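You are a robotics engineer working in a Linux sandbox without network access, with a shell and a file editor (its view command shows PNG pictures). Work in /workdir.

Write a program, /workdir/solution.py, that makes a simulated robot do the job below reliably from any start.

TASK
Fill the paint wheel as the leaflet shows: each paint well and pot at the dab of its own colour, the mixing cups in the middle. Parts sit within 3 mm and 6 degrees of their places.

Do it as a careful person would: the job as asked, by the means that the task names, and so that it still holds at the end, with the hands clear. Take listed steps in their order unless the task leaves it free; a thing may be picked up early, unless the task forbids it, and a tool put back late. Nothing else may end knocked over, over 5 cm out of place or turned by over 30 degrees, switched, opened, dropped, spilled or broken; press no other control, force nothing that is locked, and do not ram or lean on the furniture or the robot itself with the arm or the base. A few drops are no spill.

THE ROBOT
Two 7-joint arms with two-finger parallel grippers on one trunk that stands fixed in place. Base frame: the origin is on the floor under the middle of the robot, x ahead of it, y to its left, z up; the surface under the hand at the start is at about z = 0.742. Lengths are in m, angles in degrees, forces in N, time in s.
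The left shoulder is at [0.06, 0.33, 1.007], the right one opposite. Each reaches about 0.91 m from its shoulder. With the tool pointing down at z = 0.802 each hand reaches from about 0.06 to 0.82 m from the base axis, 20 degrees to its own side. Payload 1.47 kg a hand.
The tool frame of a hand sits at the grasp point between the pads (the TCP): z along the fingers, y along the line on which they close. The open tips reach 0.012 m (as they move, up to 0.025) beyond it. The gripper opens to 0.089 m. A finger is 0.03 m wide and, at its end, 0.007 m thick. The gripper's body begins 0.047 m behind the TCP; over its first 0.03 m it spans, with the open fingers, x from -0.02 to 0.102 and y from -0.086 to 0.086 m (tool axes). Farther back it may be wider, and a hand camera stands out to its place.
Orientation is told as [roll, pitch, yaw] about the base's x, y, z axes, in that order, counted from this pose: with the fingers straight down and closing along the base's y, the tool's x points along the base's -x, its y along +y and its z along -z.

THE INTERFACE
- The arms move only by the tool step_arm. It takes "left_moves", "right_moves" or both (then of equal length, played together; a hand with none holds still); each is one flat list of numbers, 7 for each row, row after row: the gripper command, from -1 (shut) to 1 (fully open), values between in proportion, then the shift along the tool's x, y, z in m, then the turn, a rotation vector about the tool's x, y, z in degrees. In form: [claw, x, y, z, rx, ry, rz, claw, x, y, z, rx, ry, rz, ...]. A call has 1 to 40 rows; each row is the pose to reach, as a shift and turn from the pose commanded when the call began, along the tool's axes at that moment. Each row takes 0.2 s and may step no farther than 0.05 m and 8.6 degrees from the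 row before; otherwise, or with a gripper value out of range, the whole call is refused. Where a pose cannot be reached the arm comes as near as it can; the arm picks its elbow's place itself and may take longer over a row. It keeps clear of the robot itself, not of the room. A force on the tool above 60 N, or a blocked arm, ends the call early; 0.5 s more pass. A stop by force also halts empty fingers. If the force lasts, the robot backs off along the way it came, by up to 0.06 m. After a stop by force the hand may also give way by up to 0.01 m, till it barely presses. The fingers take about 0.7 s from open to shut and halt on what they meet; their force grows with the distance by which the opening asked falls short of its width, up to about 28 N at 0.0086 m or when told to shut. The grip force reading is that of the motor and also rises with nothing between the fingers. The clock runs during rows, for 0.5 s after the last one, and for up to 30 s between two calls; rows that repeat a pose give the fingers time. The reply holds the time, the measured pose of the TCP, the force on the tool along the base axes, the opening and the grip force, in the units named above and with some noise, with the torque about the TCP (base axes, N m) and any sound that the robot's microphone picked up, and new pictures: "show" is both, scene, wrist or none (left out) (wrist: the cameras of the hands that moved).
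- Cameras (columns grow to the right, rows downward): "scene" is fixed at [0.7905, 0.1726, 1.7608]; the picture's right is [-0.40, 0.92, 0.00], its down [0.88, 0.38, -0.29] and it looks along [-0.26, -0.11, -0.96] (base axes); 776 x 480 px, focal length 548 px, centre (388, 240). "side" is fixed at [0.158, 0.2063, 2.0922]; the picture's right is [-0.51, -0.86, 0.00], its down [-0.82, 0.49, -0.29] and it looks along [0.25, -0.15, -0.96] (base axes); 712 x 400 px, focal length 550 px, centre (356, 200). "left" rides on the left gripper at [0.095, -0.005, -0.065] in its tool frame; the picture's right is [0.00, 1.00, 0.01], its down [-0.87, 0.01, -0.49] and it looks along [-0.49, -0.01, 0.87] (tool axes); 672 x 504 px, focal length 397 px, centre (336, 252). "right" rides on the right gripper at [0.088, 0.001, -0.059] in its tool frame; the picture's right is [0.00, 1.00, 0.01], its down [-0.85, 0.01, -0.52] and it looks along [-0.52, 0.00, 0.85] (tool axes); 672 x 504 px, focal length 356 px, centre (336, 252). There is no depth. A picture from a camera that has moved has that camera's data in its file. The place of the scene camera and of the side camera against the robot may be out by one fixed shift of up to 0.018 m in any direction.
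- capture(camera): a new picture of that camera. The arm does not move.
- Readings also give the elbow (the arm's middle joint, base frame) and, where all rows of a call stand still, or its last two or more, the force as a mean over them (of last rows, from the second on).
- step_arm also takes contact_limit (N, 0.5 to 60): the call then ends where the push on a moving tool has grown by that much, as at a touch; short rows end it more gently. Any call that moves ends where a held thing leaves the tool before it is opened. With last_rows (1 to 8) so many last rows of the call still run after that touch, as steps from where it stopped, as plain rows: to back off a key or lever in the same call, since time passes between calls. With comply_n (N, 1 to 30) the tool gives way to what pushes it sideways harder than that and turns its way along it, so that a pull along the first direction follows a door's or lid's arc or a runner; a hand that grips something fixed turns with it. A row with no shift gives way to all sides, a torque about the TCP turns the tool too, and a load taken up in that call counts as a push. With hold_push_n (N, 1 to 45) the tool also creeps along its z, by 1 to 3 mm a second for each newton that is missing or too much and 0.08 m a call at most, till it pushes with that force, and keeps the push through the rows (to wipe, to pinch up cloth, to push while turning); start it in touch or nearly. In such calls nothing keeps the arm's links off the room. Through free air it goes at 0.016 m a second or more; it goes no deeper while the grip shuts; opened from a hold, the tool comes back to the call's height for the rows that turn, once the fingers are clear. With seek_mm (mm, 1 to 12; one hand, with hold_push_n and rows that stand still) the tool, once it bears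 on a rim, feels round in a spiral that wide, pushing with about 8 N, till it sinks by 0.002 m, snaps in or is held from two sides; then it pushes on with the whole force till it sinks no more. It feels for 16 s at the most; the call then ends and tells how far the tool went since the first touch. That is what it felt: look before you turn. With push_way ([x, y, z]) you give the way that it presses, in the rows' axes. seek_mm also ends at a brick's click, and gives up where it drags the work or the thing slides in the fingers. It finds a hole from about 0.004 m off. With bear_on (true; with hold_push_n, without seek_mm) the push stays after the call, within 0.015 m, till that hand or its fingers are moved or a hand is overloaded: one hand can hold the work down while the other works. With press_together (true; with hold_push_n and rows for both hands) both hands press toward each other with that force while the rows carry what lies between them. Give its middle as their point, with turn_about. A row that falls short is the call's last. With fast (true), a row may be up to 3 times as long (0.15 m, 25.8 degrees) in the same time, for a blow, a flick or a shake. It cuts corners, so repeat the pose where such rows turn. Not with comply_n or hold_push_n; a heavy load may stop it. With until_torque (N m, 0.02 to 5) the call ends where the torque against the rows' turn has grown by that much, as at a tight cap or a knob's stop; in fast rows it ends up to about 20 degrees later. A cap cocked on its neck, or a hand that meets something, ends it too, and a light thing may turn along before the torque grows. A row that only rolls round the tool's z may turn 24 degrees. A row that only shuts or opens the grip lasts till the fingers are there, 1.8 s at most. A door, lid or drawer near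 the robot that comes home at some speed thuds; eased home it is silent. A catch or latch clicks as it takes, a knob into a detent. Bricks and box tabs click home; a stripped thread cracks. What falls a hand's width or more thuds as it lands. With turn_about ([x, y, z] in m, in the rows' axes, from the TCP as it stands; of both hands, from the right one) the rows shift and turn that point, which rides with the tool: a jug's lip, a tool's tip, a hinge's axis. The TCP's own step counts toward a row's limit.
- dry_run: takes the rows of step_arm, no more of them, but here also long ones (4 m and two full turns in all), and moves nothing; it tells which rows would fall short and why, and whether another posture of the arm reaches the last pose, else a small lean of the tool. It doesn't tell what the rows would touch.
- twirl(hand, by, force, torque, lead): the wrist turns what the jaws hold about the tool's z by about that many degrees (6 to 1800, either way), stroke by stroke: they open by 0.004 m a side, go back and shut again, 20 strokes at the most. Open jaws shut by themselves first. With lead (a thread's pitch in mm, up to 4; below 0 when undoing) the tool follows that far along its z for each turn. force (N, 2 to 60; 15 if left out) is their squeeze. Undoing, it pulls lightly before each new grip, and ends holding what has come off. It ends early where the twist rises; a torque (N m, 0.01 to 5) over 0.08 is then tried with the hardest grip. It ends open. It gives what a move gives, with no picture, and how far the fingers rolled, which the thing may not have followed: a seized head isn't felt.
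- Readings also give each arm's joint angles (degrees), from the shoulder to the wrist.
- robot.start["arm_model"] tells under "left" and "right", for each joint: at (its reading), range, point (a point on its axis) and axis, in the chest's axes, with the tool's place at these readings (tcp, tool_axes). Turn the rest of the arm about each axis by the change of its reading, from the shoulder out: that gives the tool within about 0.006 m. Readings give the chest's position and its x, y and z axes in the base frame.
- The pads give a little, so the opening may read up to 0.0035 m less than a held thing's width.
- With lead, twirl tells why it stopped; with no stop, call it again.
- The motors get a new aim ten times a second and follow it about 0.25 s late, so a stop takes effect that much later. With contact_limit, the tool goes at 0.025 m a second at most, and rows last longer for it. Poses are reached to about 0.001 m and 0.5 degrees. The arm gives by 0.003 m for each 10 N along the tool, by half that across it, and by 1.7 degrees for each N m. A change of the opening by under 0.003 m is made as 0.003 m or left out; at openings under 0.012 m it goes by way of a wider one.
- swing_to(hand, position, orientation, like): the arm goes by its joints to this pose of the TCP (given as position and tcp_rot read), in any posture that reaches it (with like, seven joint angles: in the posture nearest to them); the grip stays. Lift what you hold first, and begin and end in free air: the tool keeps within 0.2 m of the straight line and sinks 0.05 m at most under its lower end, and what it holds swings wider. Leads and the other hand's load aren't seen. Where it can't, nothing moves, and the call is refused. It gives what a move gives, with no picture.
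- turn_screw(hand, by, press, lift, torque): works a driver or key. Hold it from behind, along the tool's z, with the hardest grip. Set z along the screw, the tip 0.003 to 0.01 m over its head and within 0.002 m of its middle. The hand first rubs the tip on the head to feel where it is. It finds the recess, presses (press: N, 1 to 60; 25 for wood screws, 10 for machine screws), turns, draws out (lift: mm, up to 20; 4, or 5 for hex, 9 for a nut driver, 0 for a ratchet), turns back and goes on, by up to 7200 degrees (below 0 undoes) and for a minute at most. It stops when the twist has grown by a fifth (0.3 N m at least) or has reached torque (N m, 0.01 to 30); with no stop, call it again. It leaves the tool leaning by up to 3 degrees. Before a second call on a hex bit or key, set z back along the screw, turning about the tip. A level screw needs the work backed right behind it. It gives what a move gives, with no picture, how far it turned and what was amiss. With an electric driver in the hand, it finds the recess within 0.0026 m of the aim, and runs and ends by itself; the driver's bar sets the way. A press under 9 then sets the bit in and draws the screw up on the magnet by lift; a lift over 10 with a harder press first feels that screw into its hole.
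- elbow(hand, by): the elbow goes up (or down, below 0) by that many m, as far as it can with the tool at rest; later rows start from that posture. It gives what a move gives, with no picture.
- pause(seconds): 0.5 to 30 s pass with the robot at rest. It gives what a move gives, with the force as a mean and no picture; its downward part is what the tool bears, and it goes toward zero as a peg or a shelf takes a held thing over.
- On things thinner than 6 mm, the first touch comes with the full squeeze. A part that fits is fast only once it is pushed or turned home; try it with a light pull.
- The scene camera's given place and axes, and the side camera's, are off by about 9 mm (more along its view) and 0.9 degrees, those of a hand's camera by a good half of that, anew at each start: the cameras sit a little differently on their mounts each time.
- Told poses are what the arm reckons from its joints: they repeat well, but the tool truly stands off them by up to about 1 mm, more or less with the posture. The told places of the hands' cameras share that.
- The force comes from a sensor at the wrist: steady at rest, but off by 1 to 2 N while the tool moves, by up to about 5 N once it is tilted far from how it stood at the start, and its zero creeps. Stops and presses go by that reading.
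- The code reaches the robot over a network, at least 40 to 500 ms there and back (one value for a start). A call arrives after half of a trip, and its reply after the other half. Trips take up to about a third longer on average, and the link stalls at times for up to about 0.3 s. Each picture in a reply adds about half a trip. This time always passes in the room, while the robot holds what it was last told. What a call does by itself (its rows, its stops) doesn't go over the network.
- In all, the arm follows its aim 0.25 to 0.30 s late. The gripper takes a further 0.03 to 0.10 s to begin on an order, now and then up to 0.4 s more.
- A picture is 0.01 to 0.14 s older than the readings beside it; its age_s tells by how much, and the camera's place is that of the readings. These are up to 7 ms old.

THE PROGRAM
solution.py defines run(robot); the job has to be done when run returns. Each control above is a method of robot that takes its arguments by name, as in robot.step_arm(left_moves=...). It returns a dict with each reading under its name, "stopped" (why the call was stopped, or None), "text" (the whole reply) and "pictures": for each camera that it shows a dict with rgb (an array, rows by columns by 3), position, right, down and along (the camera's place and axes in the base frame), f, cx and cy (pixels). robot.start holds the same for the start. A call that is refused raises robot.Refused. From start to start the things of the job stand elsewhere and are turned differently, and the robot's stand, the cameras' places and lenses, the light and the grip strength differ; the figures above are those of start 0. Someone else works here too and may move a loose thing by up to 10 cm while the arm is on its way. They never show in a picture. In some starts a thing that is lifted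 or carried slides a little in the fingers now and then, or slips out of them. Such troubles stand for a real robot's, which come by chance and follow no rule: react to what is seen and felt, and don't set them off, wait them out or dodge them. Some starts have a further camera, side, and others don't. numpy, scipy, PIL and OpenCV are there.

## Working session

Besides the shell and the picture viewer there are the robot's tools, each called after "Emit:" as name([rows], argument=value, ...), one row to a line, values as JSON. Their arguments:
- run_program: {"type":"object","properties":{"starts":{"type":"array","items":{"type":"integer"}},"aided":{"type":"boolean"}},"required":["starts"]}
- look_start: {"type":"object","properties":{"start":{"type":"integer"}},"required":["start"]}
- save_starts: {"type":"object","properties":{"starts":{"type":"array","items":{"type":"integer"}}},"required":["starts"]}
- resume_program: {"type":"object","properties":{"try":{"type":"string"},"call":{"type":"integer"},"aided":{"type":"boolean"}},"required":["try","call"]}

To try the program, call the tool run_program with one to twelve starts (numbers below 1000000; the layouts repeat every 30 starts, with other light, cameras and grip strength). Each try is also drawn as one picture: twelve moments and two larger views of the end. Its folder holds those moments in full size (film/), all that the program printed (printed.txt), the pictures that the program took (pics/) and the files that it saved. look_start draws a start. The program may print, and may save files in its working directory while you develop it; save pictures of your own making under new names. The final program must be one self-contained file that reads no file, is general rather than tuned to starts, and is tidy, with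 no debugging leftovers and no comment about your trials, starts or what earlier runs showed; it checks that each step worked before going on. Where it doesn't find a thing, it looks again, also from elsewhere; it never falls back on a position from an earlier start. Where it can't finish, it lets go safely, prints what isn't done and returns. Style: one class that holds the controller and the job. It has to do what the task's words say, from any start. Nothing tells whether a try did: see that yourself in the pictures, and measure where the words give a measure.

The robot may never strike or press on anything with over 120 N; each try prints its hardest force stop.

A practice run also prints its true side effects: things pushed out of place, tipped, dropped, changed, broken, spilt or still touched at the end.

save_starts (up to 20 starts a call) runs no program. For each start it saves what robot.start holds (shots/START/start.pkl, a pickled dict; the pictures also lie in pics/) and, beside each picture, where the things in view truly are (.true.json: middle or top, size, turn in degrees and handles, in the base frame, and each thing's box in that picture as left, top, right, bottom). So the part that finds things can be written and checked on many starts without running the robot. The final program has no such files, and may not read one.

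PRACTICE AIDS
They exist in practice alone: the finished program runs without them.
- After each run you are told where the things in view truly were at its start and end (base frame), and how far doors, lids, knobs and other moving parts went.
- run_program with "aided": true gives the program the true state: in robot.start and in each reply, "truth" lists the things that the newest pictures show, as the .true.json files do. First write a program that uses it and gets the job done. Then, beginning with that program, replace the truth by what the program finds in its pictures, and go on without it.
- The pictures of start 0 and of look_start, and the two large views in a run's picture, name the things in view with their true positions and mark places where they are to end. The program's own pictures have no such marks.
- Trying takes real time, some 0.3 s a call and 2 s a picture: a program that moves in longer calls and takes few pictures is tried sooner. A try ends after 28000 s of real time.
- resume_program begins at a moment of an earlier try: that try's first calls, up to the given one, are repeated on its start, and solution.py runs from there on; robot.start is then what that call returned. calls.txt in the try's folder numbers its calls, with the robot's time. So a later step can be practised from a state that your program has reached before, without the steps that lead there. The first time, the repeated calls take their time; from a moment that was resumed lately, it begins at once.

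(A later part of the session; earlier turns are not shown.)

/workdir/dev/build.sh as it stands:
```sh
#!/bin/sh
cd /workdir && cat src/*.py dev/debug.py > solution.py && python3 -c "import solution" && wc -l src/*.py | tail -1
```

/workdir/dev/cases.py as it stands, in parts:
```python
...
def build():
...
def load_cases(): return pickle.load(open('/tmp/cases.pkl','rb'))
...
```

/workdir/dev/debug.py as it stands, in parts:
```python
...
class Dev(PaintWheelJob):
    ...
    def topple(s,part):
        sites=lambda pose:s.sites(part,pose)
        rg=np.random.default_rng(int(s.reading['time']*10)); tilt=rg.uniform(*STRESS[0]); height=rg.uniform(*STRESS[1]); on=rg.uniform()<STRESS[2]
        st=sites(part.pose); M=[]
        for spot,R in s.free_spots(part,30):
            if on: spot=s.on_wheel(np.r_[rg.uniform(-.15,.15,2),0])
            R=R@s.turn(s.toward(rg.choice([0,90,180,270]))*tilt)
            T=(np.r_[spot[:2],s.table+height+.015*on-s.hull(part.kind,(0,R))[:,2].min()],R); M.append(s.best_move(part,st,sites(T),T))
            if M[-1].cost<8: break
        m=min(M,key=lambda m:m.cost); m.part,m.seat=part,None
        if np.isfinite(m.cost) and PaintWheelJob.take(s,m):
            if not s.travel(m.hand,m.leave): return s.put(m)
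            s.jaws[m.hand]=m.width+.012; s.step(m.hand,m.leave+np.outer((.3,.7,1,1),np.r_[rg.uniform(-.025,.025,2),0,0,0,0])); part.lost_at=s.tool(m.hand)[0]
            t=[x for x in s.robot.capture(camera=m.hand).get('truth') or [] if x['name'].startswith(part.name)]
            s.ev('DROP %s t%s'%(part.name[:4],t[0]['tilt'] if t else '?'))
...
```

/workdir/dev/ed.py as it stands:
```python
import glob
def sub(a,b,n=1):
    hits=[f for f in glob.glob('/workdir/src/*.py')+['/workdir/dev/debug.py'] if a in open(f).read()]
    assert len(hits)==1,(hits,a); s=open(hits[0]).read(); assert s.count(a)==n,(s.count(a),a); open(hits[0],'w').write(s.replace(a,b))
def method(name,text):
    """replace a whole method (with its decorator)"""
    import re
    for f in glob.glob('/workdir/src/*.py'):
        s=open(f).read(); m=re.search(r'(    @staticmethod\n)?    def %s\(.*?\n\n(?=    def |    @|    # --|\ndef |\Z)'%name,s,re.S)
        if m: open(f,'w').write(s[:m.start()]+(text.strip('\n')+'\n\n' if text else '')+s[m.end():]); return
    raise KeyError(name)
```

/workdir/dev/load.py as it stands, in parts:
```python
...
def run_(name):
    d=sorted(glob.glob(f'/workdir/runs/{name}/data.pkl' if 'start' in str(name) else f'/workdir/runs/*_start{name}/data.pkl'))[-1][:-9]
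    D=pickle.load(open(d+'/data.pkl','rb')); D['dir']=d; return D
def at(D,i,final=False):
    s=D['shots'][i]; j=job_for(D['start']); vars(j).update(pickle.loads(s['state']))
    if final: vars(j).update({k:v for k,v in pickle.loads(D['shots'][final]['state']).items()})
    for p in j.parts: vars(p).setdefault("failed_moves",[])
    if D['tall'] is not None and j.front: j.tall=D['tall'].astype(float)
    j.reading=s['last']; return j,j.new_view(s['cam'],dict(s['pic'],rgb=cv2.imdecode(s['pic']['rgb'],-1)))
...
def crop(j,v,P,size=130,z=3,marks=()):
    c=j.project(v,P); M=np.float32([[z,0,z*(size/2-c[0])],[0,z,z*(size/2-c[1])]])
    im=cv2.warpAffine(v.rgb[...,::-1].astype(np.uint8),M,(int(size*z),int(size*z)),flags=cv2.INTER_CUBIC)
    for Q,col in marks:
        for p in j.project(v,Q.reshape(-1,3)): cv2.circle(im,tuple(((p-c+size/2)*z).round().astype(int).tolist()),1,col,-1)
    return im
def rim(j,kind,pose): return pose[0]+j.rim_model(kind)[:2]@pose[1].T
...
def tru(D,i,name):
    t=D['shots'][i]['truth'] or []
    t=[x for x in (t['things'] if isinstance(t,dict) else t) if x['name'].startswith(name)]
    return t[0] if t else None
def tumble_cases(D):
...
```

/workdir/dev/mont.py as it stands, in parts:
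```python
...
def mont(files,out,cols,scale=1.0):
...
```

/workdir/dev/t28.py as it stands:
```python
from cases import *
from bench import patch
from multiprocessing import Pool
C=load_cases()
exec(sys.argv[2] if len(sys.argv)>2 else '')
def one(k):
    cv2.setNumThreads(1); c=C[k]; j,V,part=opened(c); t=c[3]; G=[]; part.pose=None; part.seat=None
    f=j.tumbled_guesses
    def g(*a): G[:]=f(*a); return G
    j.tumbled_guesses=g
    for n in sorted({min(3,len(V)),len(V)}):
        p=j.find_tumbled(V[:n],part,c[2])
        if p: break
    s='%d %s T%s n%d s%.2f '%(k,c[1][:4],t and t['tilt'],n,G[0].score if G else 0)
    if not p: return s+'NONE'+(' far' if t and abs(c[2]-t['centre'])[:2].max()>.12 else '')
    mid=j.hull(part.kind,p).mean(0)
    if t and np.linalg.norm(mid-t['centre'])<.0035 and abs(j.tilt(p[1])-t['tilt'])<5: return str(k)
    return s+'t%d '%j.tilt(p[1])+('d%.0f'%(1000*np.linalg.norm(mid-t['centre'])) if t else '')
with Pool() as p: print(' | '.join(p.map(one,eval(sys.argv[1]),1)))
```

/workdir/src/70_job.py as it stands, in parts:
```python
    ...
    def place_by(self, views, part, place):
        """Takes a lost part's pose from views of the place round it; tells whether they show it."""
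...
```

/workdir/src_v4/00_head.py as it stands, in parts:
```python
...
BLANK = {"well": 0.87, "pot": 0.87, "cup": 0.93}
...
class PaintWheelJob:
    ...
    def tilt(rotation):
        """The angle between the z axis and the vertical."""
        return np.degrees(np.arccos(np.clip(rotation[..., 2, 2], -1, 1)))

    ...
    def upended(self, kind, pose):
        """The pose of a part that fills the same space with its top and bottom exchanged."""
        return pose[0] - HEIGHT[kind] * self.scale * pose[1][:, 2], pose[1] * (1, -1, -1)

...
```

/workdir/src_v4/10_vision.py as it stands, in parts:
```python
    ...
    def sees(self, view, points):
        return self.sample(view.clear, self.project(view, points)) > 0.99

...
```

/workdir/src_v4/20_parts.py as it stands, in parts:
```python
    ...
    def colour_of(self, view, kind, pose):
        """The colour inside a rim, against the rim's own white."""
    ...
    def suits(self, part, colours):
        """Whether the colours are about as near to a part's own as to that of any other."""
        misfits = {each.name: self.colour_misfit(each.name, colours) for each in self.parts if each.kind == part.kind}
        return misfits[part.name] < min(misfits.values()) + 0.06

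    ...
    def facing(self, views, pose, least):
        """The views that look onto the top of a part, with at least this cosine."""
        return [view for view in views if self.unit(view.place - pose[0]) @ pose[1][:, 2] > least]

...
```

Emit:
run_program(starts=[13,17,20], aided=true)

```text
start 13: the program ran to its end; ended at 2750 s after 1390 calls; force stops 0; side effects: none; picture: runs/024_start13/film.png
truly, at the start (base frame, m): paint wheel base middle [0.668, 0.11, 0.75], turned -85.0 degrees; lemon yellow paint well middle [0.592, 0.399, 0.749], turned 74.0 degrees; ochre paint well middle [0.532, 0.41, 0.749], turned -93.0 degrees; orange paint well middle [0.742, 0.5, 0.749], turned -51.0 degrees; scarlet paint well middle [0.647, 0.313, 0.749], turned -38.0 degrees; rose paint well middle [0.429, -0.114, 0.749], turned 107.0 degrees; violet paint well middle [0.736, -0.087, 0.749], turned 139.0 degrees; ultramarine paint well middle [0.649, -0.159, 0.749], turned 0.0 degrees; turquoise paint well middle [0.587, -0.158, 0.749], turned 49.0 degrees; sap green paint well middle [0.669, 0.396, 0.749], turned -102.0 degrees; umber paint well middle [0.429, 0.441, 0.749], turned 8.0 degrees; pale grey paint well middle [0.795, -0.21, 0.749], turned 7.0 degrees; lamp black paint well middle [0.64, -0.103, 0.749], turned 85.0 degrees; sky blue gouache pot middle [0.443, 0.133, 0.751], turned 72.0 degrees; mint green gouache pot middle [0.721, 0.379, 0.751], turned -158.0 degrees; crimson gouache pot middle [0.376, -0.214, 0.751], turned 127.0 degrees
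truly, at the end (base frame, m): paint wheel base middle [0.668, 0.11, 0.75], turned -85.0 degrees; lemon yellow paint well middle [0.764, 0.118, 0.762], turned 5.0 degrees; ochre paint well middle [0.755, 0.07, 0.762], turned 155.0 degrees; orange paint well middle [0.722, 0.032, 0.762], turned -54.0 degrees; scarlet paint well middle [0.676, 0.015, 0.762], turned -84.0 degrees; rose paint well middle [0.627, 0.023, 0.762], turned -115.0 degrees; violet paint well middle [0.589, 0.056, 0.762], turned 35.0 degrees; ultramarine paint well middle [0.572, 0.102, 0.762], turned -174.0 degrees; turquoise paint well middle [0.58, 0.15, 0.762], turned -25.0 degrees; sap green paint well middle [0.612, 0.188, 0.762], turned 125.0 degrees; umber paint well middle [0.659, 0.206, 0.762], turned -85.0 degrees; pale grey paint well middle [0.708, 0.197, 0.762], turned -115.0 degrees; lamp black paint well middle [0.746, 0.166, 0.762], turned 35.0 degrees; sky blue gouache pot middle [0.789, 0.008, 0.764], turned 9.0 degrees; mint green gouache pot middle [0.77, 0.231, 0.764], turned -138.0 degrees; crimson gouache pot middle [0.546, 0.212, 0.764], turned 177.0 degrees
The paint wheel is filled.
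found z19 t0; DROP oran t19; found z26 t19; DROP ochr t0; notfound; notfound; found z20 t0; DROP lemo t16; notfound; found z37 t12; DROP turq t0; found z32 t0; DROP ultr t180; notfound; found z-3 t179; stage ultr t108; notfound; found z21 t90; stage ultr t32; DROP viol t90; notfound; found z20 t89; stage viol t32; DROP rose t0; found z20 t0; DROP lamp t180; notfound; found z-2 t178; stage lamp t108; notfound; found z21 t90; stage lamp t32; DROP pale t0; found z20 t0; w1:-4; DROP umbe t?; notfound; stage umbe t108; notfound; found z21 t90; stage umbe t32; DROP sap  t?; notfound; found z-2 t176; stage sap  t90; notfound; found z15 t92; stage sap  t32; SHORT; SHORT; high sand; SHORT; SHORT; high sand; SHORT; SHORT; high sand; SHORT; SHORT; high sand; DROP crim t0; found z36 t2; DROP mint t0; found z23 t1; slid2; DROP sky  t?; notfound; stage sky  t108; notfound; found z18 t90; stage sky  t32; DROP mixi t?; notfound; notfound; found z25 t0; SHORT; DROP mixi t?; SHORT; found z25 t0; DROP mixi t?; found z57 t0 cpu 251

start 17: the program ran to its end; ended at 2372 s after 1280 calls; force stops 0; side effects: none; picture: runs/024_start17/film.png
truly, at the start (base frame, m): paint wheel base middle [0.679, -0.132, 0.75], turned -102.0 degrees; lemon yellow paint well middle [0.741, 0.093, 0.749], turned 109.0 degrees; ochre paint well middle [0.844, 0.05, 0.749], turned 134.0 degrees; orange paint well middle [0.679, 0.074, 0.749], turned -105.0 degrees; scarlet paint well middle [0.513, 0.217, 0.749], turned 24.0 degrees; rose paint well middle [0.669, -0.332, 0.749], turned -137.0 degrees; violet paint well middle [0.746, -0.374, 0.749], turned -88.0 degrees; ultramarine paint well middle [0.491, -0.024, 0.749], turned -7.0 degrees; turquoise paint well middle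 [0.721, 0.188, 0.749], turned 70.0 degrees; sap green paint well middle [0.436, -0.498, 0.749], turned 93.0 degrees; umber paint well middle [0.442, -0.198, 0.749], turned -73.0 degrees; pale grey paint well middle [0.812, -0.473, 0.749], turned -26.0 degrees; lamp black paint well middle [0.835, -0.392, 0.749], turned 100.0 degrees; sky blue gouache pot middle [0.9, 0.217, 0.751], turned -118.0 degrees; mint green gouache pot middle [0.577, -0.293, 0.751], turned -6.0 degrees; crimson gouache pot middle [0.635, 0.144, 0.751], turned 125.0 degrees
truly, at the end (base frame, m): paint wheel base middle [0.679, -0.132, 0.75], turned -102.0 degrees; lemon yellow paint well middle [0.772, -0.151, 0.762], turned 169.0 degrees; ochre paint well middle [0.749, -0.195, 0.762], turned 139.0 degrees; orange paint well middle [0.709, -0.221, 0.762], turned -72.0 degrees; scarlet paint well middle [0.66, -0.224, 0.762], turned 78.0 degrees; rose paint well middle [0.616, -0.202, 0.762], turned 48.0 degrees; violet paint well middle [0.59, -0.161, 0.762], turned -162.0 degrees; ultramarine paint well middle [0.587, -0.113, 0.762], turned 168.0 degrees; turquoise paint well middle [0.609, -0.069, 0.762], turned -42.0 degrees; sap green paint well middle [0.65, -0.042, 0.762], turned 108.0 degrees; umber paint well middle [0.698, -0.04, 0.762], turned 78.0 degrees; pale grey paint well middle [0.742, -0.061, 0.762], turned -132.0 degrees; lamp black paint well middle [0.769, -0.102, 0.762], turned 18.0 degrees; sky blue gouache pot middle [0.766, -0.262, 0.763], turned 163.0 degrees; mint green gouache pot middle [0.809, -0.046, 0.763], turned 4.0 degrees; crimson gouache pot middle [0.594, -0.002, 0.763], turned 89.0 degrees
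The paint wheel is filled.
SHORT; notfound; notfound; found z19 t0; DROP oran t163; notfound; found z5 t164; stage oran t90; notfound; found z20 t91; stage oran t32; found z20 t1; SHORT; notfound; notfound; found z19 t1; w1:-5; SHORT; DROP turq t14; found z36 t14; DROP ultr t180; notfound; found z-2 t178; stage ultr t108; notfound; found z16 t93; stage ultr t32; DROP viol t0; found z19 t0; DROP rose t180; notfound; found z-3 t179; stage rose t108; notfound; found z21 t90; stage rose t32; SHORT; SHORT; high lamp black; SHORT; high lamp black; SHORT; high lamp black; stage lamp t0; DROP pale t15; found z35 t15; DROP umbe t0; found z19 t0; DROP sap  t0; found z19 t2; DROP sand t?; notfound; stage sand t108; notfound; found z18 t89; stage sand t32; DROP crim t0; found z22 t1; DROP mint t90; notfound; found z30 t91; stage mint t32; slid4; SHORT; SHORT; high sky blue; SHORT; SHORT; high sky blue; SHORT; SHORT; high sky blue; SHORT; stage sky  t0; DROP mixi t?; notfound; notfound; found z25 t0; DROP mixi t?; found z24 t0 cpu 243

start 20: the program ran to its end; ended at 2417 s after 1240 calls; force stops 0; side effects: none; picture: runs/024_start20/film.png
truly, at the start (base frame, m): paint wheel base middle [0.687, 0.104, 0.74], turned -89.0 degrees; lemon yellow paint well middle [0.513, -0.059, 0.74], turned -43.0 degrees; ochre paint well middle [0.823, -0.141, 0.74], turned 101.0 degrees; orange paint well middle [0.744, -0.107, 0.74], turned -6.0 degrees; scarlet paint well middle [0.883, -0.134, 0.74], turned 136.0 degrees; rose paint well middle [0.674, -0.146, 0.74], turned -27.0 degrees; violet paint well middle [0.571, 0.336, 0.74], turned -11.0 degrees; ultramarine paint well middle [0.8, 0.284, 0.74], turned -98.0 degrees; turquoise paint well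 middle [0.433, 0.353, 0.74], turned -86.0 degrees; sap green paint well middle [0.698, 0.365, 0.74], turned -10.0 degrees; umber paint well middle [0.536, -0.149, 0.74], turned 135.0 degrees; pale grey paint well middle [0.763, 0.423, 0.74], turned -70.0 degrees; lamp black paint well middle [0.593, -0.12, 0.74], turned -142.0 degrees; sky blue gouache pot middle [0.485, 0.421, 0.741], turned 123.0 degrees; mint green gouache pot middle [0.45, -0.013, 0.741], turned 77.0 degrees; crimson gouache pot middle [0.618, -0.265, 0.741], turned -176.0 degrees
truly, at the end (base frame, m): paint wheel base middle [0.687, 0.104, 0.74], turned -89.0 degrees; lemon yellow paint well middle [0.777, 0.106, 0.752], turned 1.0 degrees; ochre paint well middle [0.765, 0.061, 0.752], turned 151.0 degrees; orange paint well middle [0.733, 0.027, 0.752], turned -59.0 degrees; scarlet paint well middle [0.689, 0.014, 0.752], turned 91.0 degrees; rose paint well middle [0.644, 0.026, 0.752], turned -119.0 degrees; violet paint well middle [0.611, 0.058, 0.752], turned -149.0 degrees; ultramarine paint well middle [0.597, 0.103, 0.752], turned -178.0 degrees; turquoise paint well middle [0.609, 0.148, 0.752], turned 151.0 degrees; sap green paint well middle [0.64, 0.181, 0.752], turned -59.0 degrees; umber paint well middle [0.685, 0.194, 0.752], turned -89.0 degrees; pale grey paint well middle [0.73, 0.183, 0.752], turned -119.0 degrees; lamp black paint well middle [0.763, 0.151, 0.752], turned -149.0 degrees; sky blue gouache pot middle [0.794, 0.002, 0.753], turned 4.0 degrees; mint green gouache pot middle [0.789, 0.211, 0.753], turned 138.0 degrees; crimson gouache pot middle [0.58, 0.207, 0.753], turned -70.0 degrees
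The paint wheel is filled.
DROP scar t11; found z22 t11; SHORT; SHORT; high orange; SHORT; SHORT; high orange; SHORT; SHORT; high orange; SHORT; SHORT; high orange; SLIP; found z19 t1; notake ochre; found z19 t0; DROP lemo t0; found z19 t1; w1:-0; w2:-0; w3:-0; high lemon yellow; slid5; DROP turq t180; notfound; found z17 t178; stage turq t90; notfound; found z20 t90; stage turq t32; w1:-4; DROP ultr t3; found z49 t3; DROP viol t180; notfound; found z-1 t178; stage viol t90; notfound; found z14 t91; stage viol t32; SHORT; DROP rose t0; notfound; notfound; found z19 t0; slid3; SHORT; SHORT; notfound; notfound; found z19 t0; DROP pale t90; notfound; found z19 t90; stage pale t90; notfound; found z21 t90; stage pale t32; slid3; DROP umbe t162; notfound; found z15 t165; stage umbe t90; notfound; found z15 t89; stage umbe t32; DROP sap  t0; found z38 t0; DROP sand t?; found z33 t0; SHORT; SHORT; high crimson; SHORT; high crimson; SHORT; high crimson; SHORT; notfound; notfound; found z22 t0; SHORT; notfound; notfound; found z21 t1; DROP mixi t?; notfound; notfound; found z24 t1 cpu 237
```

```bash
cd /workdir/runs; for s in 13 17 20; do echo == $s; grep -B1 -A1 "!! SHORT" 024_start$s/log.txt | grep -v "SHORT\|^--" | cut -c1-250 | awk 'NR<=4 || NR%10<2' | head -12; done; grep -A14 -m1 "!! SHORT" 024_start13/log.txt | cut -c1-400
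```

```text
== 13
2041   step right [] err [ 13.  -24.4  -5.2] F [8.9, -16.6, -2.5] 0.0361 
2041 [ 0.631  0.134  0.879 11.785  7.558 32.673] time: 2041.4
2042   step right [] err [ 12.8 -24.1 -69.9] F [8.9, -16.6, -2.3] 0.0361 
2042 [ 0.631  0.134  0.944 11.785  7.558 32.673] time: 2042.5
2046 [ 0.644  0.11   0.939 11.392  7.642 30.984] time: 2045.8
2047   step right [] err [ 12.8 -24.1 -69.9] F [8.8, -16.6, -2.1] 0.0361 
2616 [ 0.42  -0.3    1.062  0.     0.    30.   ] time: 2616.5
== 17
138   step right [] err [ 173.2 -396.7   73.8] F [0.3, 0.1, 0.0] 0.0887 
138 [  0.515   0.215   0.804  -8.487  19.208 113.837] time: 138.3
561   step right [] err [-199.4 -244.2  160.1] F [0.4, 0.2, -0.5] 0.0513 
561 [ 0.74   0.091  0.805 26.439  9.264 19.317] time: 560.9
1359 [  0.685  -0.116   0.916  12.867 -16.596 -52.214] time: 1359.2
1363   step right [] err [ 39.4 -69.7  33.1] F [1.0, 1.3, -0.4] 0.0415 
2078 [  0.635  -0.03    0.941  15.319 -26.597 -40.758] time: 2078.2
2079   step left [] err [ 18.5 144.5 -65.7] F [-0.1, -1.8, 0.3] 0.0351 
== 20
247   step right [] err [  97.  -110.6    9.5] F [40.9, -17.0, -12.8] 0.03 
247 [  0.566   0.031   0.834   6.163  -3.319 -28.303] time: 246.8
248   step right [] err [  96.8 -110.1  -55.9] F [40.7, -16.6, -13.1] 0.03 
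248 [  0.566   0.031   0.899   6.163  -3.319 -28.303] time: 247.8
251 [  0.657  -0.081   0.929   5.844  -0.54  -19.03 ] time: 251.4
252   step right [] err [  90.5 -112.2  -33.7] F [39.7, -17.9, -26.5] 0.03 
1174 [  0.592  -0.12    0.79    0.007   0.002 -51.949] time: 1174.5
1177   step left [] err [ -0.3   0.1 -62.3] F [-5.4, 4.6, 1.1] 0.0888 
1934 [ 0.62   0.226  0.935  8.601 26.646 72.111] time: 1934.2
1986   step left [] err [-23.7 249.  204.6] F [-0.4, 0.2, 0.7] 0.0424 
2041 !! SHORT
2041 [ 0.631  0.134  0.879 11.785  7.558 32.673] time: 2041.4
left_position: [0.6125, 0.201, 0.8506]
left_tcp_rot: [1.8, -0.1, -144.3]
left_ft_force: [-8.7, 15.8, 1.8]
left_moment: [-1.34, -0.74, -0.18]
left_opening: 0.0517
left_finger_force: 0.0
left_joint angles: [20.6, 25.1, -8.9, 104.1, 6.6, 49.9, 44.1]
left_elbow: [0.223, 0.2769, 1.25]
right_position: [0.6444, 0.1095, 0.8739]
right_tcp_rot: [-0.7, 13.7, -149.1]
right_ft_force: [8.9, -16.6, -2.5]
right_moment: [0.84, 0.51, -0.1]
right_opening: 0.0361
```

```bash
cd /workdir/dev; sed -i 's/if np.isfinite(m.cost) and PaintWheelJob.take(s,m):/if np.isfinite(m.cost) and s.approach(m) and PaintWheelJob.take(s,m):/' debug.py; ./build.sh
```

```text
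 1664 total
```

Emit:
run_program(starts=[20,7,25], aided=true)

```text
start 20: the program ran to its end; ended at 2942 s after 1588 calls; force stops 0; side effects: none; picture: runs/025_start20/film.png
truly, at the start (base frame, m): paint wheel base middle [0.687, 0.104, 0.74], turned -89.0 degrees; lemon yellow paint well middle [0.513, -0.059, 0.74], turned -43.0 degrees; ochre paint well middle [0.823, -0.141, 0.74], turned 101.0 degrees; orange paint well middle [0.744, -0.107, 0.74], turned -6.0 degrees; scarlet paint well middle [0.883, -0.134, 0.74], turned 136.0 degrees; rose paint well middle [0.674, -0.146, 0.74], turned -27.0 degrees; violet paint well middle [0.571, 0.336, 0.74], turned -11.0 degrees; ultramarine paint well middle [0.8, 0.284, 0.74], turned -98.0 degrees; turquoise paint well middle [0.433, 0.353, 0.74], turned -86.0 degrees; sap green paint well middle [0.698, 0.365, 0.74], turned -10.0 degrees; umber paint well middle [0.536, -0.149, 0.74], turned 135.0 degrees; pale grey paint well middle [0.763, 0.423, 0.74], turned -70.0 degrees; lamp black paint well middle [0.593, -0.12, 0.74], turned -142.0 degrees; sky blue gouache pot middle [0.485, 0.421, 0.741], turned 123.0 degrees; mint green gouache pot middle [0.45, -0.013, 0.741], turned 77.0 degrees; crimson gouache pot middle [0.618, -0.265, 0.741], turned -176.0 degrees
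truly, at the end (base frame, m): paint wheel base middle [0.687, 0.104, 0.74], turned -89.0 degrees; lemon yellow paint well middle [0.776, 0.106, 0.752], turned 1.0 degrees; ochre paint well middle [0.765, 0.061, 0.752], turned -29.0 degrees; orange paint well middle [0.733, 0.027, 0.752], turned 121.0 degrees; scarlet paint well middle [0.689, 0.014, 0.752], turned -89.0 degrees; rose paint well middle [0.644, 0.025, 0.752], turned -119.0 degrees; violet paint well middle [0.61, 0.058, 0.752], turned 32.0 degrees; ultramarine paint well middle [0.597, 0.102, 0.752], turned -180.0 degrees; turquoise paint well middle [0.608, 0.147, 0.752], turned -30.0 degrees; sap green paint well middle [0.641, 0.182, 0.752], turned 121.0 degrees; umber paint well middle [0.685, 0.194, 0.752], turned 91.0 degrees; pale grey paint well middle [0.73, 0.183, 0.752], turned -119.0 degrees; lamp black paint well middle [0.764, 0.151, 0.752], turned -149.0 degrees; sky blue gouache pot middle [0.794, 0.001, 0.753], turned 97.0 degrees; mint green gouache pot middle [0.79, 0.211, 0.753], turned 47.0 degrees; crimson gouache pot middle [0.58, 0.207, 0.753], turned -57.0 degrees
The paint wheel is filled.
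DROP scar t180; notfound; found z-2 t176; stage scar t108; notfound; found z15 t90; stage scar t32; slid3; DROP oran t0; found z31 t0; DROP ochr t90; notfound; found z39 t90; stage ochr t90; found z20 t90; stage ochr t32; DROP lemo t180; notfound; found z10 t176; stage lemo t108; notfound; found z16 t90; stage lemo t32; noroute; moved turquoise; DROP ultr t0; found z49 t1; DROP viol t180; notfound; found z-1 t176; stage viol t90; notfound; found z14 t91; stage viol t32; DROP rose t?; notfound; found z-1 t178; stage rose t108; notfound; found z15 t91; stage rose t32; DROP lamp t0; found z19 t1; DROP pale t0; found z49 t1; DROP umbe t0; found z19 t0; notake umber; found z19 t0; DROP sap  t180; notfound; found z-1 t178; stage sap  t108; slid3; notfound; found z21 t90; stage sap  t32; DROP sand t?; found z22 t0; DROP crim t90; notfound; found z17 t90; stage crim t90; notfound; found z16 t91; stage crim t32; DROP mint t0; notfound; notfound; found z22 t0; stage mint t0; DROP sky  t0; found z52 t1; DROP mixi t?; found z54 t1; DROP mixi t?; notfound; found z-1 t176; stage mixi t90; notfound; found z22 t90; stage mixi t32 cpu 301

start 7: the program ran to its end; ended at 2412 s after 1244 calls; force stops 0; side effects: none; picture: runs/025_start7/film.png
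truly, at the start (base frame, m): paint wheel base middle [0.671, 0.075, 0.748], turned -105.0 degrees; lemon yellow paint well middle [0.629, 0.362, 0.747], turned 0.0 degrees; ochre paint well middle [0.666, 0.268, 0.747], turned -93.0 degrees; orange paint well middle [0.738, -0.245, 0.747], turned -27.0 degrees; scarlet paint well middle [0.615, 0.43, 0.747], turned 81.0 degrees; rose paint well middle [0.697, 0.367, 0.747], turned -25.0 degrees; violet paint well middle [0.456, -0.133, 0.747], turned -96.0 degrees; ultramarine paint well middle [0.577, -0.294, 0.747], turned 33.0 degrees; turquoise paint well middle [0.706, -0.17, 0.747], turned -78.0 degrees; sap green paint well middle [0.561, -0.132, 0.747], turned 99.0 degrees; umber paint well middle [0.646, -0.113, 0.747], turned 34.0 degrees; pale grey paint well middle [0.82, -0.329, 0.747], turned 140.0 degrees; lamp black paint well middle [0.564, 0.289, 0.747], turned -87.0 degrees; sky blue gouache pot middle [0.784, 0.335, 0.749], turned 174.0 degrees; mint green gouache pot middle [0.657, -0.185, 0.749], turned 148.0 degrees; crimson gouache pot middle [0.792, 0.255, 0.749], turned -143.0 degrees
truly, at the end (base frame, m): paint wheel base middle [0.671, 0.075, 0.748], turned -105.0 degrees; lemon yellow paint well middle [0.76, 0.05, 0.76], turned -16.0 degrees; ochre paint well middle [0.736, 0.009, 0.76], turned -45.0 degrees; orange paint well middle [0.695, -0.015, 0.76], turned -75.0 degrees; scarlet paint well middle [0.647, -0.015, 0.76], turned 75.0 degrees; rose paint well middle [0.606, 0.01, 0.76], turned -135.0 degrees; violet paint well middle [0.582, 0.051, 0.76], turned -166.0 degrees; ultramarine paint well middle [0.582, 0.099, 0.76], turned 165.0 degrees; turquoise paint well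 middle [0.606, 0.141, 0.76], turned -45.0 degrees; sap green paint well middle [0.647, 0.164, 0.76], turned -75.0 degrees; umber paint well middle [0.696, 0.164, 0.76], turned 74.0 degrees; pale grey paint well middle [0.737, 0.14, 0.76], turned 45.0 degrees; lamp black paint well middle [0.761, 0.098, 0.76], turned -165.0 degrees; sky blue gouache pot middle [0.747, -0.058, 0.761], turned 81.0 degrees; mint green gouache pot middle [0.804, 0.15, 0.761], turned 95.0 degrees; crimson gouache pot middle [0.596, 0.207, 0.761], turned -173.0 degrees
The paint wheel is filled.
DROP scar t90; notfound; found z22 t93; stage scar t32; found z19 t0; DROP ochr t90; found z17 t91; stage ochr t32; slid2; DROP lemo t17; found z25 t16; DROP turq t0; found z39 t1; DROP ultr t35; found z40 t34; DROP viol t10; found z35 t9; DROP rose t0; found z20 t0; DROP lamp t0; found z50 t1; w1:-3; DROP pale t13; found z36 t13; DROP umbe t0; found z19 t0; DROP sap  t180; notfound; found z-2 t178; stage sap  t90; notfound; found z17 t94; stage sap  t32; DROP sand t?; found z35 t1; DROP crim t?; notfound; stage crim t108; notfound; found z17 t91; stage crim t32; DROP mint t90; notfound; found z18 t88; stage mint t32; DROP sky  t180; notfound; stage sky  t108; notfound; found z18 t90; stage sky  t32; DROP mixi t?; found z24 t0; DROP mixi t?; notfound; found z23 t90; stage mixi t32 cpu 197

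start 25: the program ran to its end; ended at 7613 s after 4006 calls; force stops 0; side effects: none; picture: runs/025_start25/film.png
truly, at the start (base frame, m): paint wheel base middle [0.666, 0.017, 0.741], turned -80.0 degrees; lemon yellow paint well middle [0.403, -0.082, 0.741], turned -59.0 degrees; ochre paint well middle [0.533, -0.379, 0.741], turned -75.0 degrees; orange paint well middle [0.67, -0.328, 0.741], turned -119.0 degrees; scarlet paint well middle [0.416, 0.055, 0.741], turned -86.0 degrees; rose paint well middle [0.69, 0.322, 0.741], turned 144.0 degrees; violet paint well middle [0.7, -0.181, 0.741], turned -146.0 degrees; ultramarine paint well middle [0.767, 0.253, 0.741], turned 14.0 degrees; turquoise paint well middle [0.468, 0.295, 0.741], turned -67.0 degrees; sap green paint well middle [0.807, -0.213, 0.741], turned -63.0 degrees; umber paint well middle [0.78, -0.297, 0.741], turned 176.0 degrees; pale grey paint well middle [0.65, 0.224, 0.741], turned -32.0 degrees; lamp black paint well middle [0.595, -0.301, 0.741], turned 84.0 degrees; sky blue gouache pot middle [0.471, 0.026, 0.742], turned 130.0 degrees; mint green gouache pot middle [0.507, 0.202, 0.742], turned -175.0 degrees; crimson gouache pot middle [0.591, -0.18, 0.742], turned 105.0 degrees
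truly, at the end (base frame, m): paint wheel base middle [0.666, 0.017, 0.741], turned -80.0 degrees; lemon yellow paint well middle [0.756, 0.032, 0.753], turned -170.0 degrees; ochre paint well middle [0.752, -0.014, 0.753], turned 160.0 degrees; orange paint well middle [0.725, -0.053, 0.753], turned 130.0 degrees; scarlet paint well middle [0.682, -0.074, 0.753], turned 100.0 degrees; rose paint well middle [0.635, -0.07, 0.753], turned -111.0 degrees; violet paint well middle [0.596, -0.042, 0.753], turned 39.0 degrees; ultramarine paint well middle [0.576, 0.001, 0.753], turned 10.0 degrees; turquoise paint well middle [0.58, 0.049, 0.753], turned 160.0 degrees; sap green paint well middle [0.607, 0.087, 0.753], turned 130.0 degrees; umber paint well middle [0.65, 0.107, 0.753], turned 100.0 degrees; pale grey paint well middle [0.697, 0.103, 0.753], turned 70.0 degrees; lamp black paint well middle [0.736, 0.076, 0.753], turned -140.0 degrees; sky blue gouache pot middle [0.79, -0.07, 0.755], turned -32.0 degrees; mint green gouache pot middle [0.723, -0.571, 0.749], turned -20.0 degrees; crimson gouache pot middle [0.543, 0.104, 0.755], turned -94.0 degrees
Not done: mint green pot.
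DROP scar t0; found z19 t0; DROP oran t180; notfound; found z-2 t177; stage oran t108; notfound; found z15 t90; stage oran t32; w1:-4; DROP ochr t0; found z38 t0; DROP lemo t0; found z38 t1; DROP turq t0; found z38 t0; DROP ultr t90; notfound; found z15 t90; stage ultr t32; DROP viol t90; notfound; found z32 t91; stage viol t0; DROP rose t180; notfound; found z-3 t180; stage rose t108; notfound; found z20 t90; stage rose t0; DROP lamp t?; notfound; found z-1 t179; stage lamp t90; notfound; found z20 t90; stage lamp t32; DROP pale t180; found z-1 t176; stage pale t90; notfound; found z20 t90; gone pale grey; notfound; found z20 t89; stage pale t0; notfound; stage pale t90; notfound; found z20 t90; stage pale t0; slid2; DROP umbe t?; notfound; found z-2 t179; stage umbe t108; notfound; found z20 t89; stage umbe t0; DROP sap  t180; notfound; found z-2 t178; stage sap  t108; notfound; found z20 t90; stage sap  t0; DROP sand t?; found z34 t1; DROP crim t90; notfound; found z29 t88; stage crim t32; DROP mint t90; notfound; notfound; notfound; notfound; notfound; notfound; notfound; notfound; notfound; notfound; notfound; notfound; notfound; notfound; notfound; notfound; notfound; notfound; notfound; notfound; notfound; notfound; notfound; notfound; DROP sky  t180; notfound; notfound; n cpu 591
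```

```bash
cd /workdir/dev; cat > t46.py <<'EOF'
from load import *
D=run_('025_start25'); ims=[]; name='pale grey'; last=None
for c in [c for c in tumble_cases(D) if c[0]==name]:
    j=at(D,c[2][-1])[0]; V=[at(D,i)[1] for i in c[2]]; part=[p for p in j.parts if p.name==name][0]; part.pose=None
    T=[t for t in [tru(D,i,name) for i in c[2]] if t]
    j.place_by(V,part,c[1]); p=part.pose; out=[]
    if p:
        for face in p,j.upended(part.kind,p):
            col=[j.colour_of(v,part.kind,face) for v in j.facing(V,face,.4)]; out.append(np.array([x.min() for x in col if x is not None]).round(2))
        for v in ([v for v in V if j.sees(v,p[0])]*3)[:7]: ims.append(crop(j,v,p[0],110,1.5,[(rim(j,part.kind,p)[:,::2],(0,255,0))]))
    print(len(V),T and T[-1]['tilt'],p and int(j.tilt(p[1])),out)
mont(ims,'/workdir/view/a.png',7)
EOF
python3 t46.py
```

```text
3 180 179 [array([], dtype=float64), array([0.99, 0.99, 1.  ])]
3 90 None []
8 90 89 [array([1.13]), array([0.88, 0.89])]
3 90 None []
8 90 88 [array([1.03]), array([0.92, 0.87])]
3 180 179 [array([], dtype=float64), array([0.89, 1.07, 0.99])]
3 90 None []
8 90 89 [array([0.72]), array([0.99, 0.94])]
```

View /workdir/view/a.png

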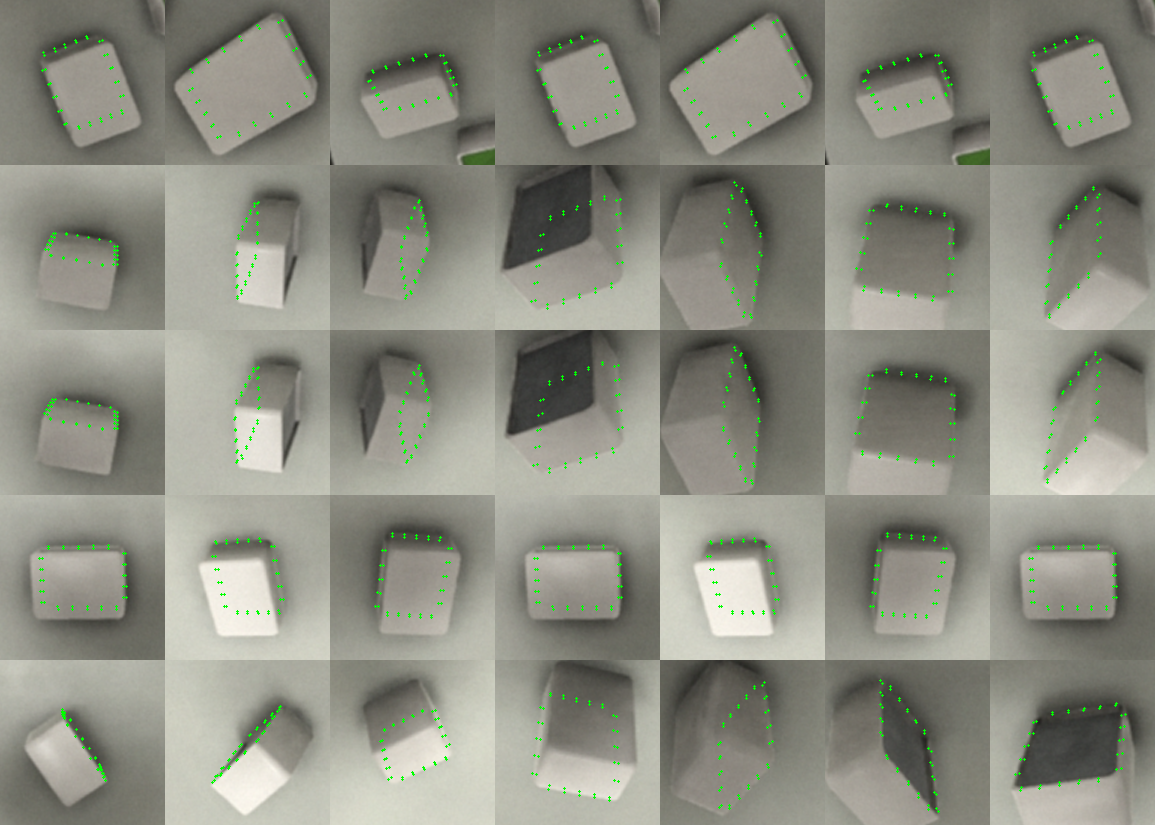

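```bash
cd /workdir/dev; cat > e8.py <<'EOF'
from ed import *
method('painted_side','''    def colours_of(self, views, kind, pose):
        colours = [self.colour_of(view, kind, pose) for view in self.facing(views, pose, 0.4)]
        return [colour for colour in colours if colour is not None]

    def painted_side(self, views, part, pose):
        """The pose or its upended twin, whichever has the part's own colour on top or a blank bottom; or None."""
        twins = pose, self.upended(part.kind, pose)
        colours = [self.colours_of(views, part.kind, twin) for twin in twins]
        whiteness = [np.median(each, 0).min() if each else BLANK[part.kind] for each in colours]
        top = np.argmin(whiteness)
        if max(whiteness) > BLANK[part.kind] or colours[top] and self.suits(part, colours[top]):
            return twins[top]
        return None
''')
EOF
python3 e8.py; sed -i 's/^STRESS=.*/STRESS=None/' debug.py; ./build.sh; export OMP_NUM_THREADS=1; python3 t46.py; python3 -c "
from cases import *
build(); print(len(load_cases()))"; sed -i 's/return str(k)$/return ""/; s/<.0035 and abs(j.tilt(p\[1\])-t\[.tilt.\])<5/<.005 and abs(j.tilt(p[1])-t["tilt"])<8/; s/print(. | ..join(p.map(one,eval(sys.argv\[1\]),1)))/print(" | ".join(x for x in p.map(one,eval(sys.argv[1]),1) if x and "far" not in x))/' t28.py; (time python3 t28.py "[k for k in range(len(C)) if C[k][3] and abs(C[k][2]-C[k][3]['centre'])[:2].max()<.12 and (C[k][3]['tilt']>20 or C[k][1][:4] in ('pale','mint','sand'))]") 2>&1 | tail -5
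```

```text
 1666 total
3 180 179 [array([], dtype=float64), array([0.99, 0.99, 1.  ])]
3 90 None []
8 90 90 [array([0.88, 0.89]), array([1.13])]
3 90 None []
8 90 91 [array([0.92, 0.87]), array([1.03])]
3 180 179 [array([], dtype=float64), array([0.89, 1.07, 0.99])]
3 90 None []
8 90 89 [array([0.72]), array([0.99, 0.94])]
366
47 turq T180 n8 s0.30 t176 d82 | 300 pale T180 n3 s0.33 NONE | 303 pale T180 n3 s0.25 NONE | 323 sky  T180 n8 s0.14 NONE | 324 sky  T180 n8 s0.16 NONE | 347 ochr T90 n3 s0.24 NONE | 362 sky  T180 n3 s0.37 NONE

real	7m36.781s
user	14m41.371s
sys	0m18.275s
```

```bash
cd /workdir; cat src/*.py > solution.py; python3 -c "import solution"; awk 'length>120' solution.py; grep -n "open(\|pickle\|truth\|print(" solution.py; tail -8 solution.py; grep -n "^ *#" solution.py | cut -c1-150
```

```text
1652:                print("The paint wheel wasn't found.")
1655:                    print("A bottle that was in the way isn't back in its place.")
1657:            print(f"The job had to be broken off: {trouble!r}")
1662:        print("Not done: " + ", ".join(missing) + "." if missing else "The paint wheel is filled.")
            self.let_go(hand)
            self.park(hand)
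        missing = [f"{part.name} {part.kind}" for part in self.parts if not part.seat]
        print("Not done: " + ", ".join(missing) + "." if missing else "The paint wheel is filled.")


def run(robot):
    PaintWheelJob(robot).run()
19:# The kit at its nominal size; its actual scale is measured.
23:# A part's edges as seen from its side: the insets of the rim's far and near edge and of the foot, the rim's rise.
32:# Each paint: its kind of part, the bearing of its dab on the wheel, its colour against white.
52:# The whiteness from which a face counts as a part's bottom.
62:# The space over the table in which things are sought.
64:# Bottles and jars that may stand in the way: the radii of their caps or mouths, and of their bodies at most.
67:# The robot.
74:# Balls (x, y, z, radius; tool axes) that hold the hand. The first one holds the fingers.
81:# Ways to grip: the lean about the jaws' axis, the shift along the part, the share of its free height.
83:# Ways to grip a toppled part: the lean, and how far the fingers end beside and beyond its middle.
85:# Tilts at which a toppled part may be set down, the best first: it then settles on the nearest face.
90:# Poses (x, y, lean along x, heading) from which the left hand surveys its side; the right one mirrors them.
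92:# Rounds of looking for a lost part: the hand's twists and leans, and how far under the place its camera aims.
120:    # ------------------------------------------------------------------ geometry
234:    # ------------------------------------------------------------------ pictures
388:    # ------------------------------------------------------------------ the wheel
502:    # ------------------------------------------------------------------ the parts
698:    # ------------------------------------------------------------------ the room
814:    # ------------------------------------------------------------------ the arms' shape
930:    # ------------------------------------------------------------------ moving
1123:    # ------------------------------------------------------------------ choosing grips
1231:    # ------------------------------------------------------------------ taking stock
1369:    # ------------------------------------------------------------------ moving a part
1515:    # ------------------------------------------------------------------ bottles in the way
1604:    # ------------------------------------------------------------------ the job
```

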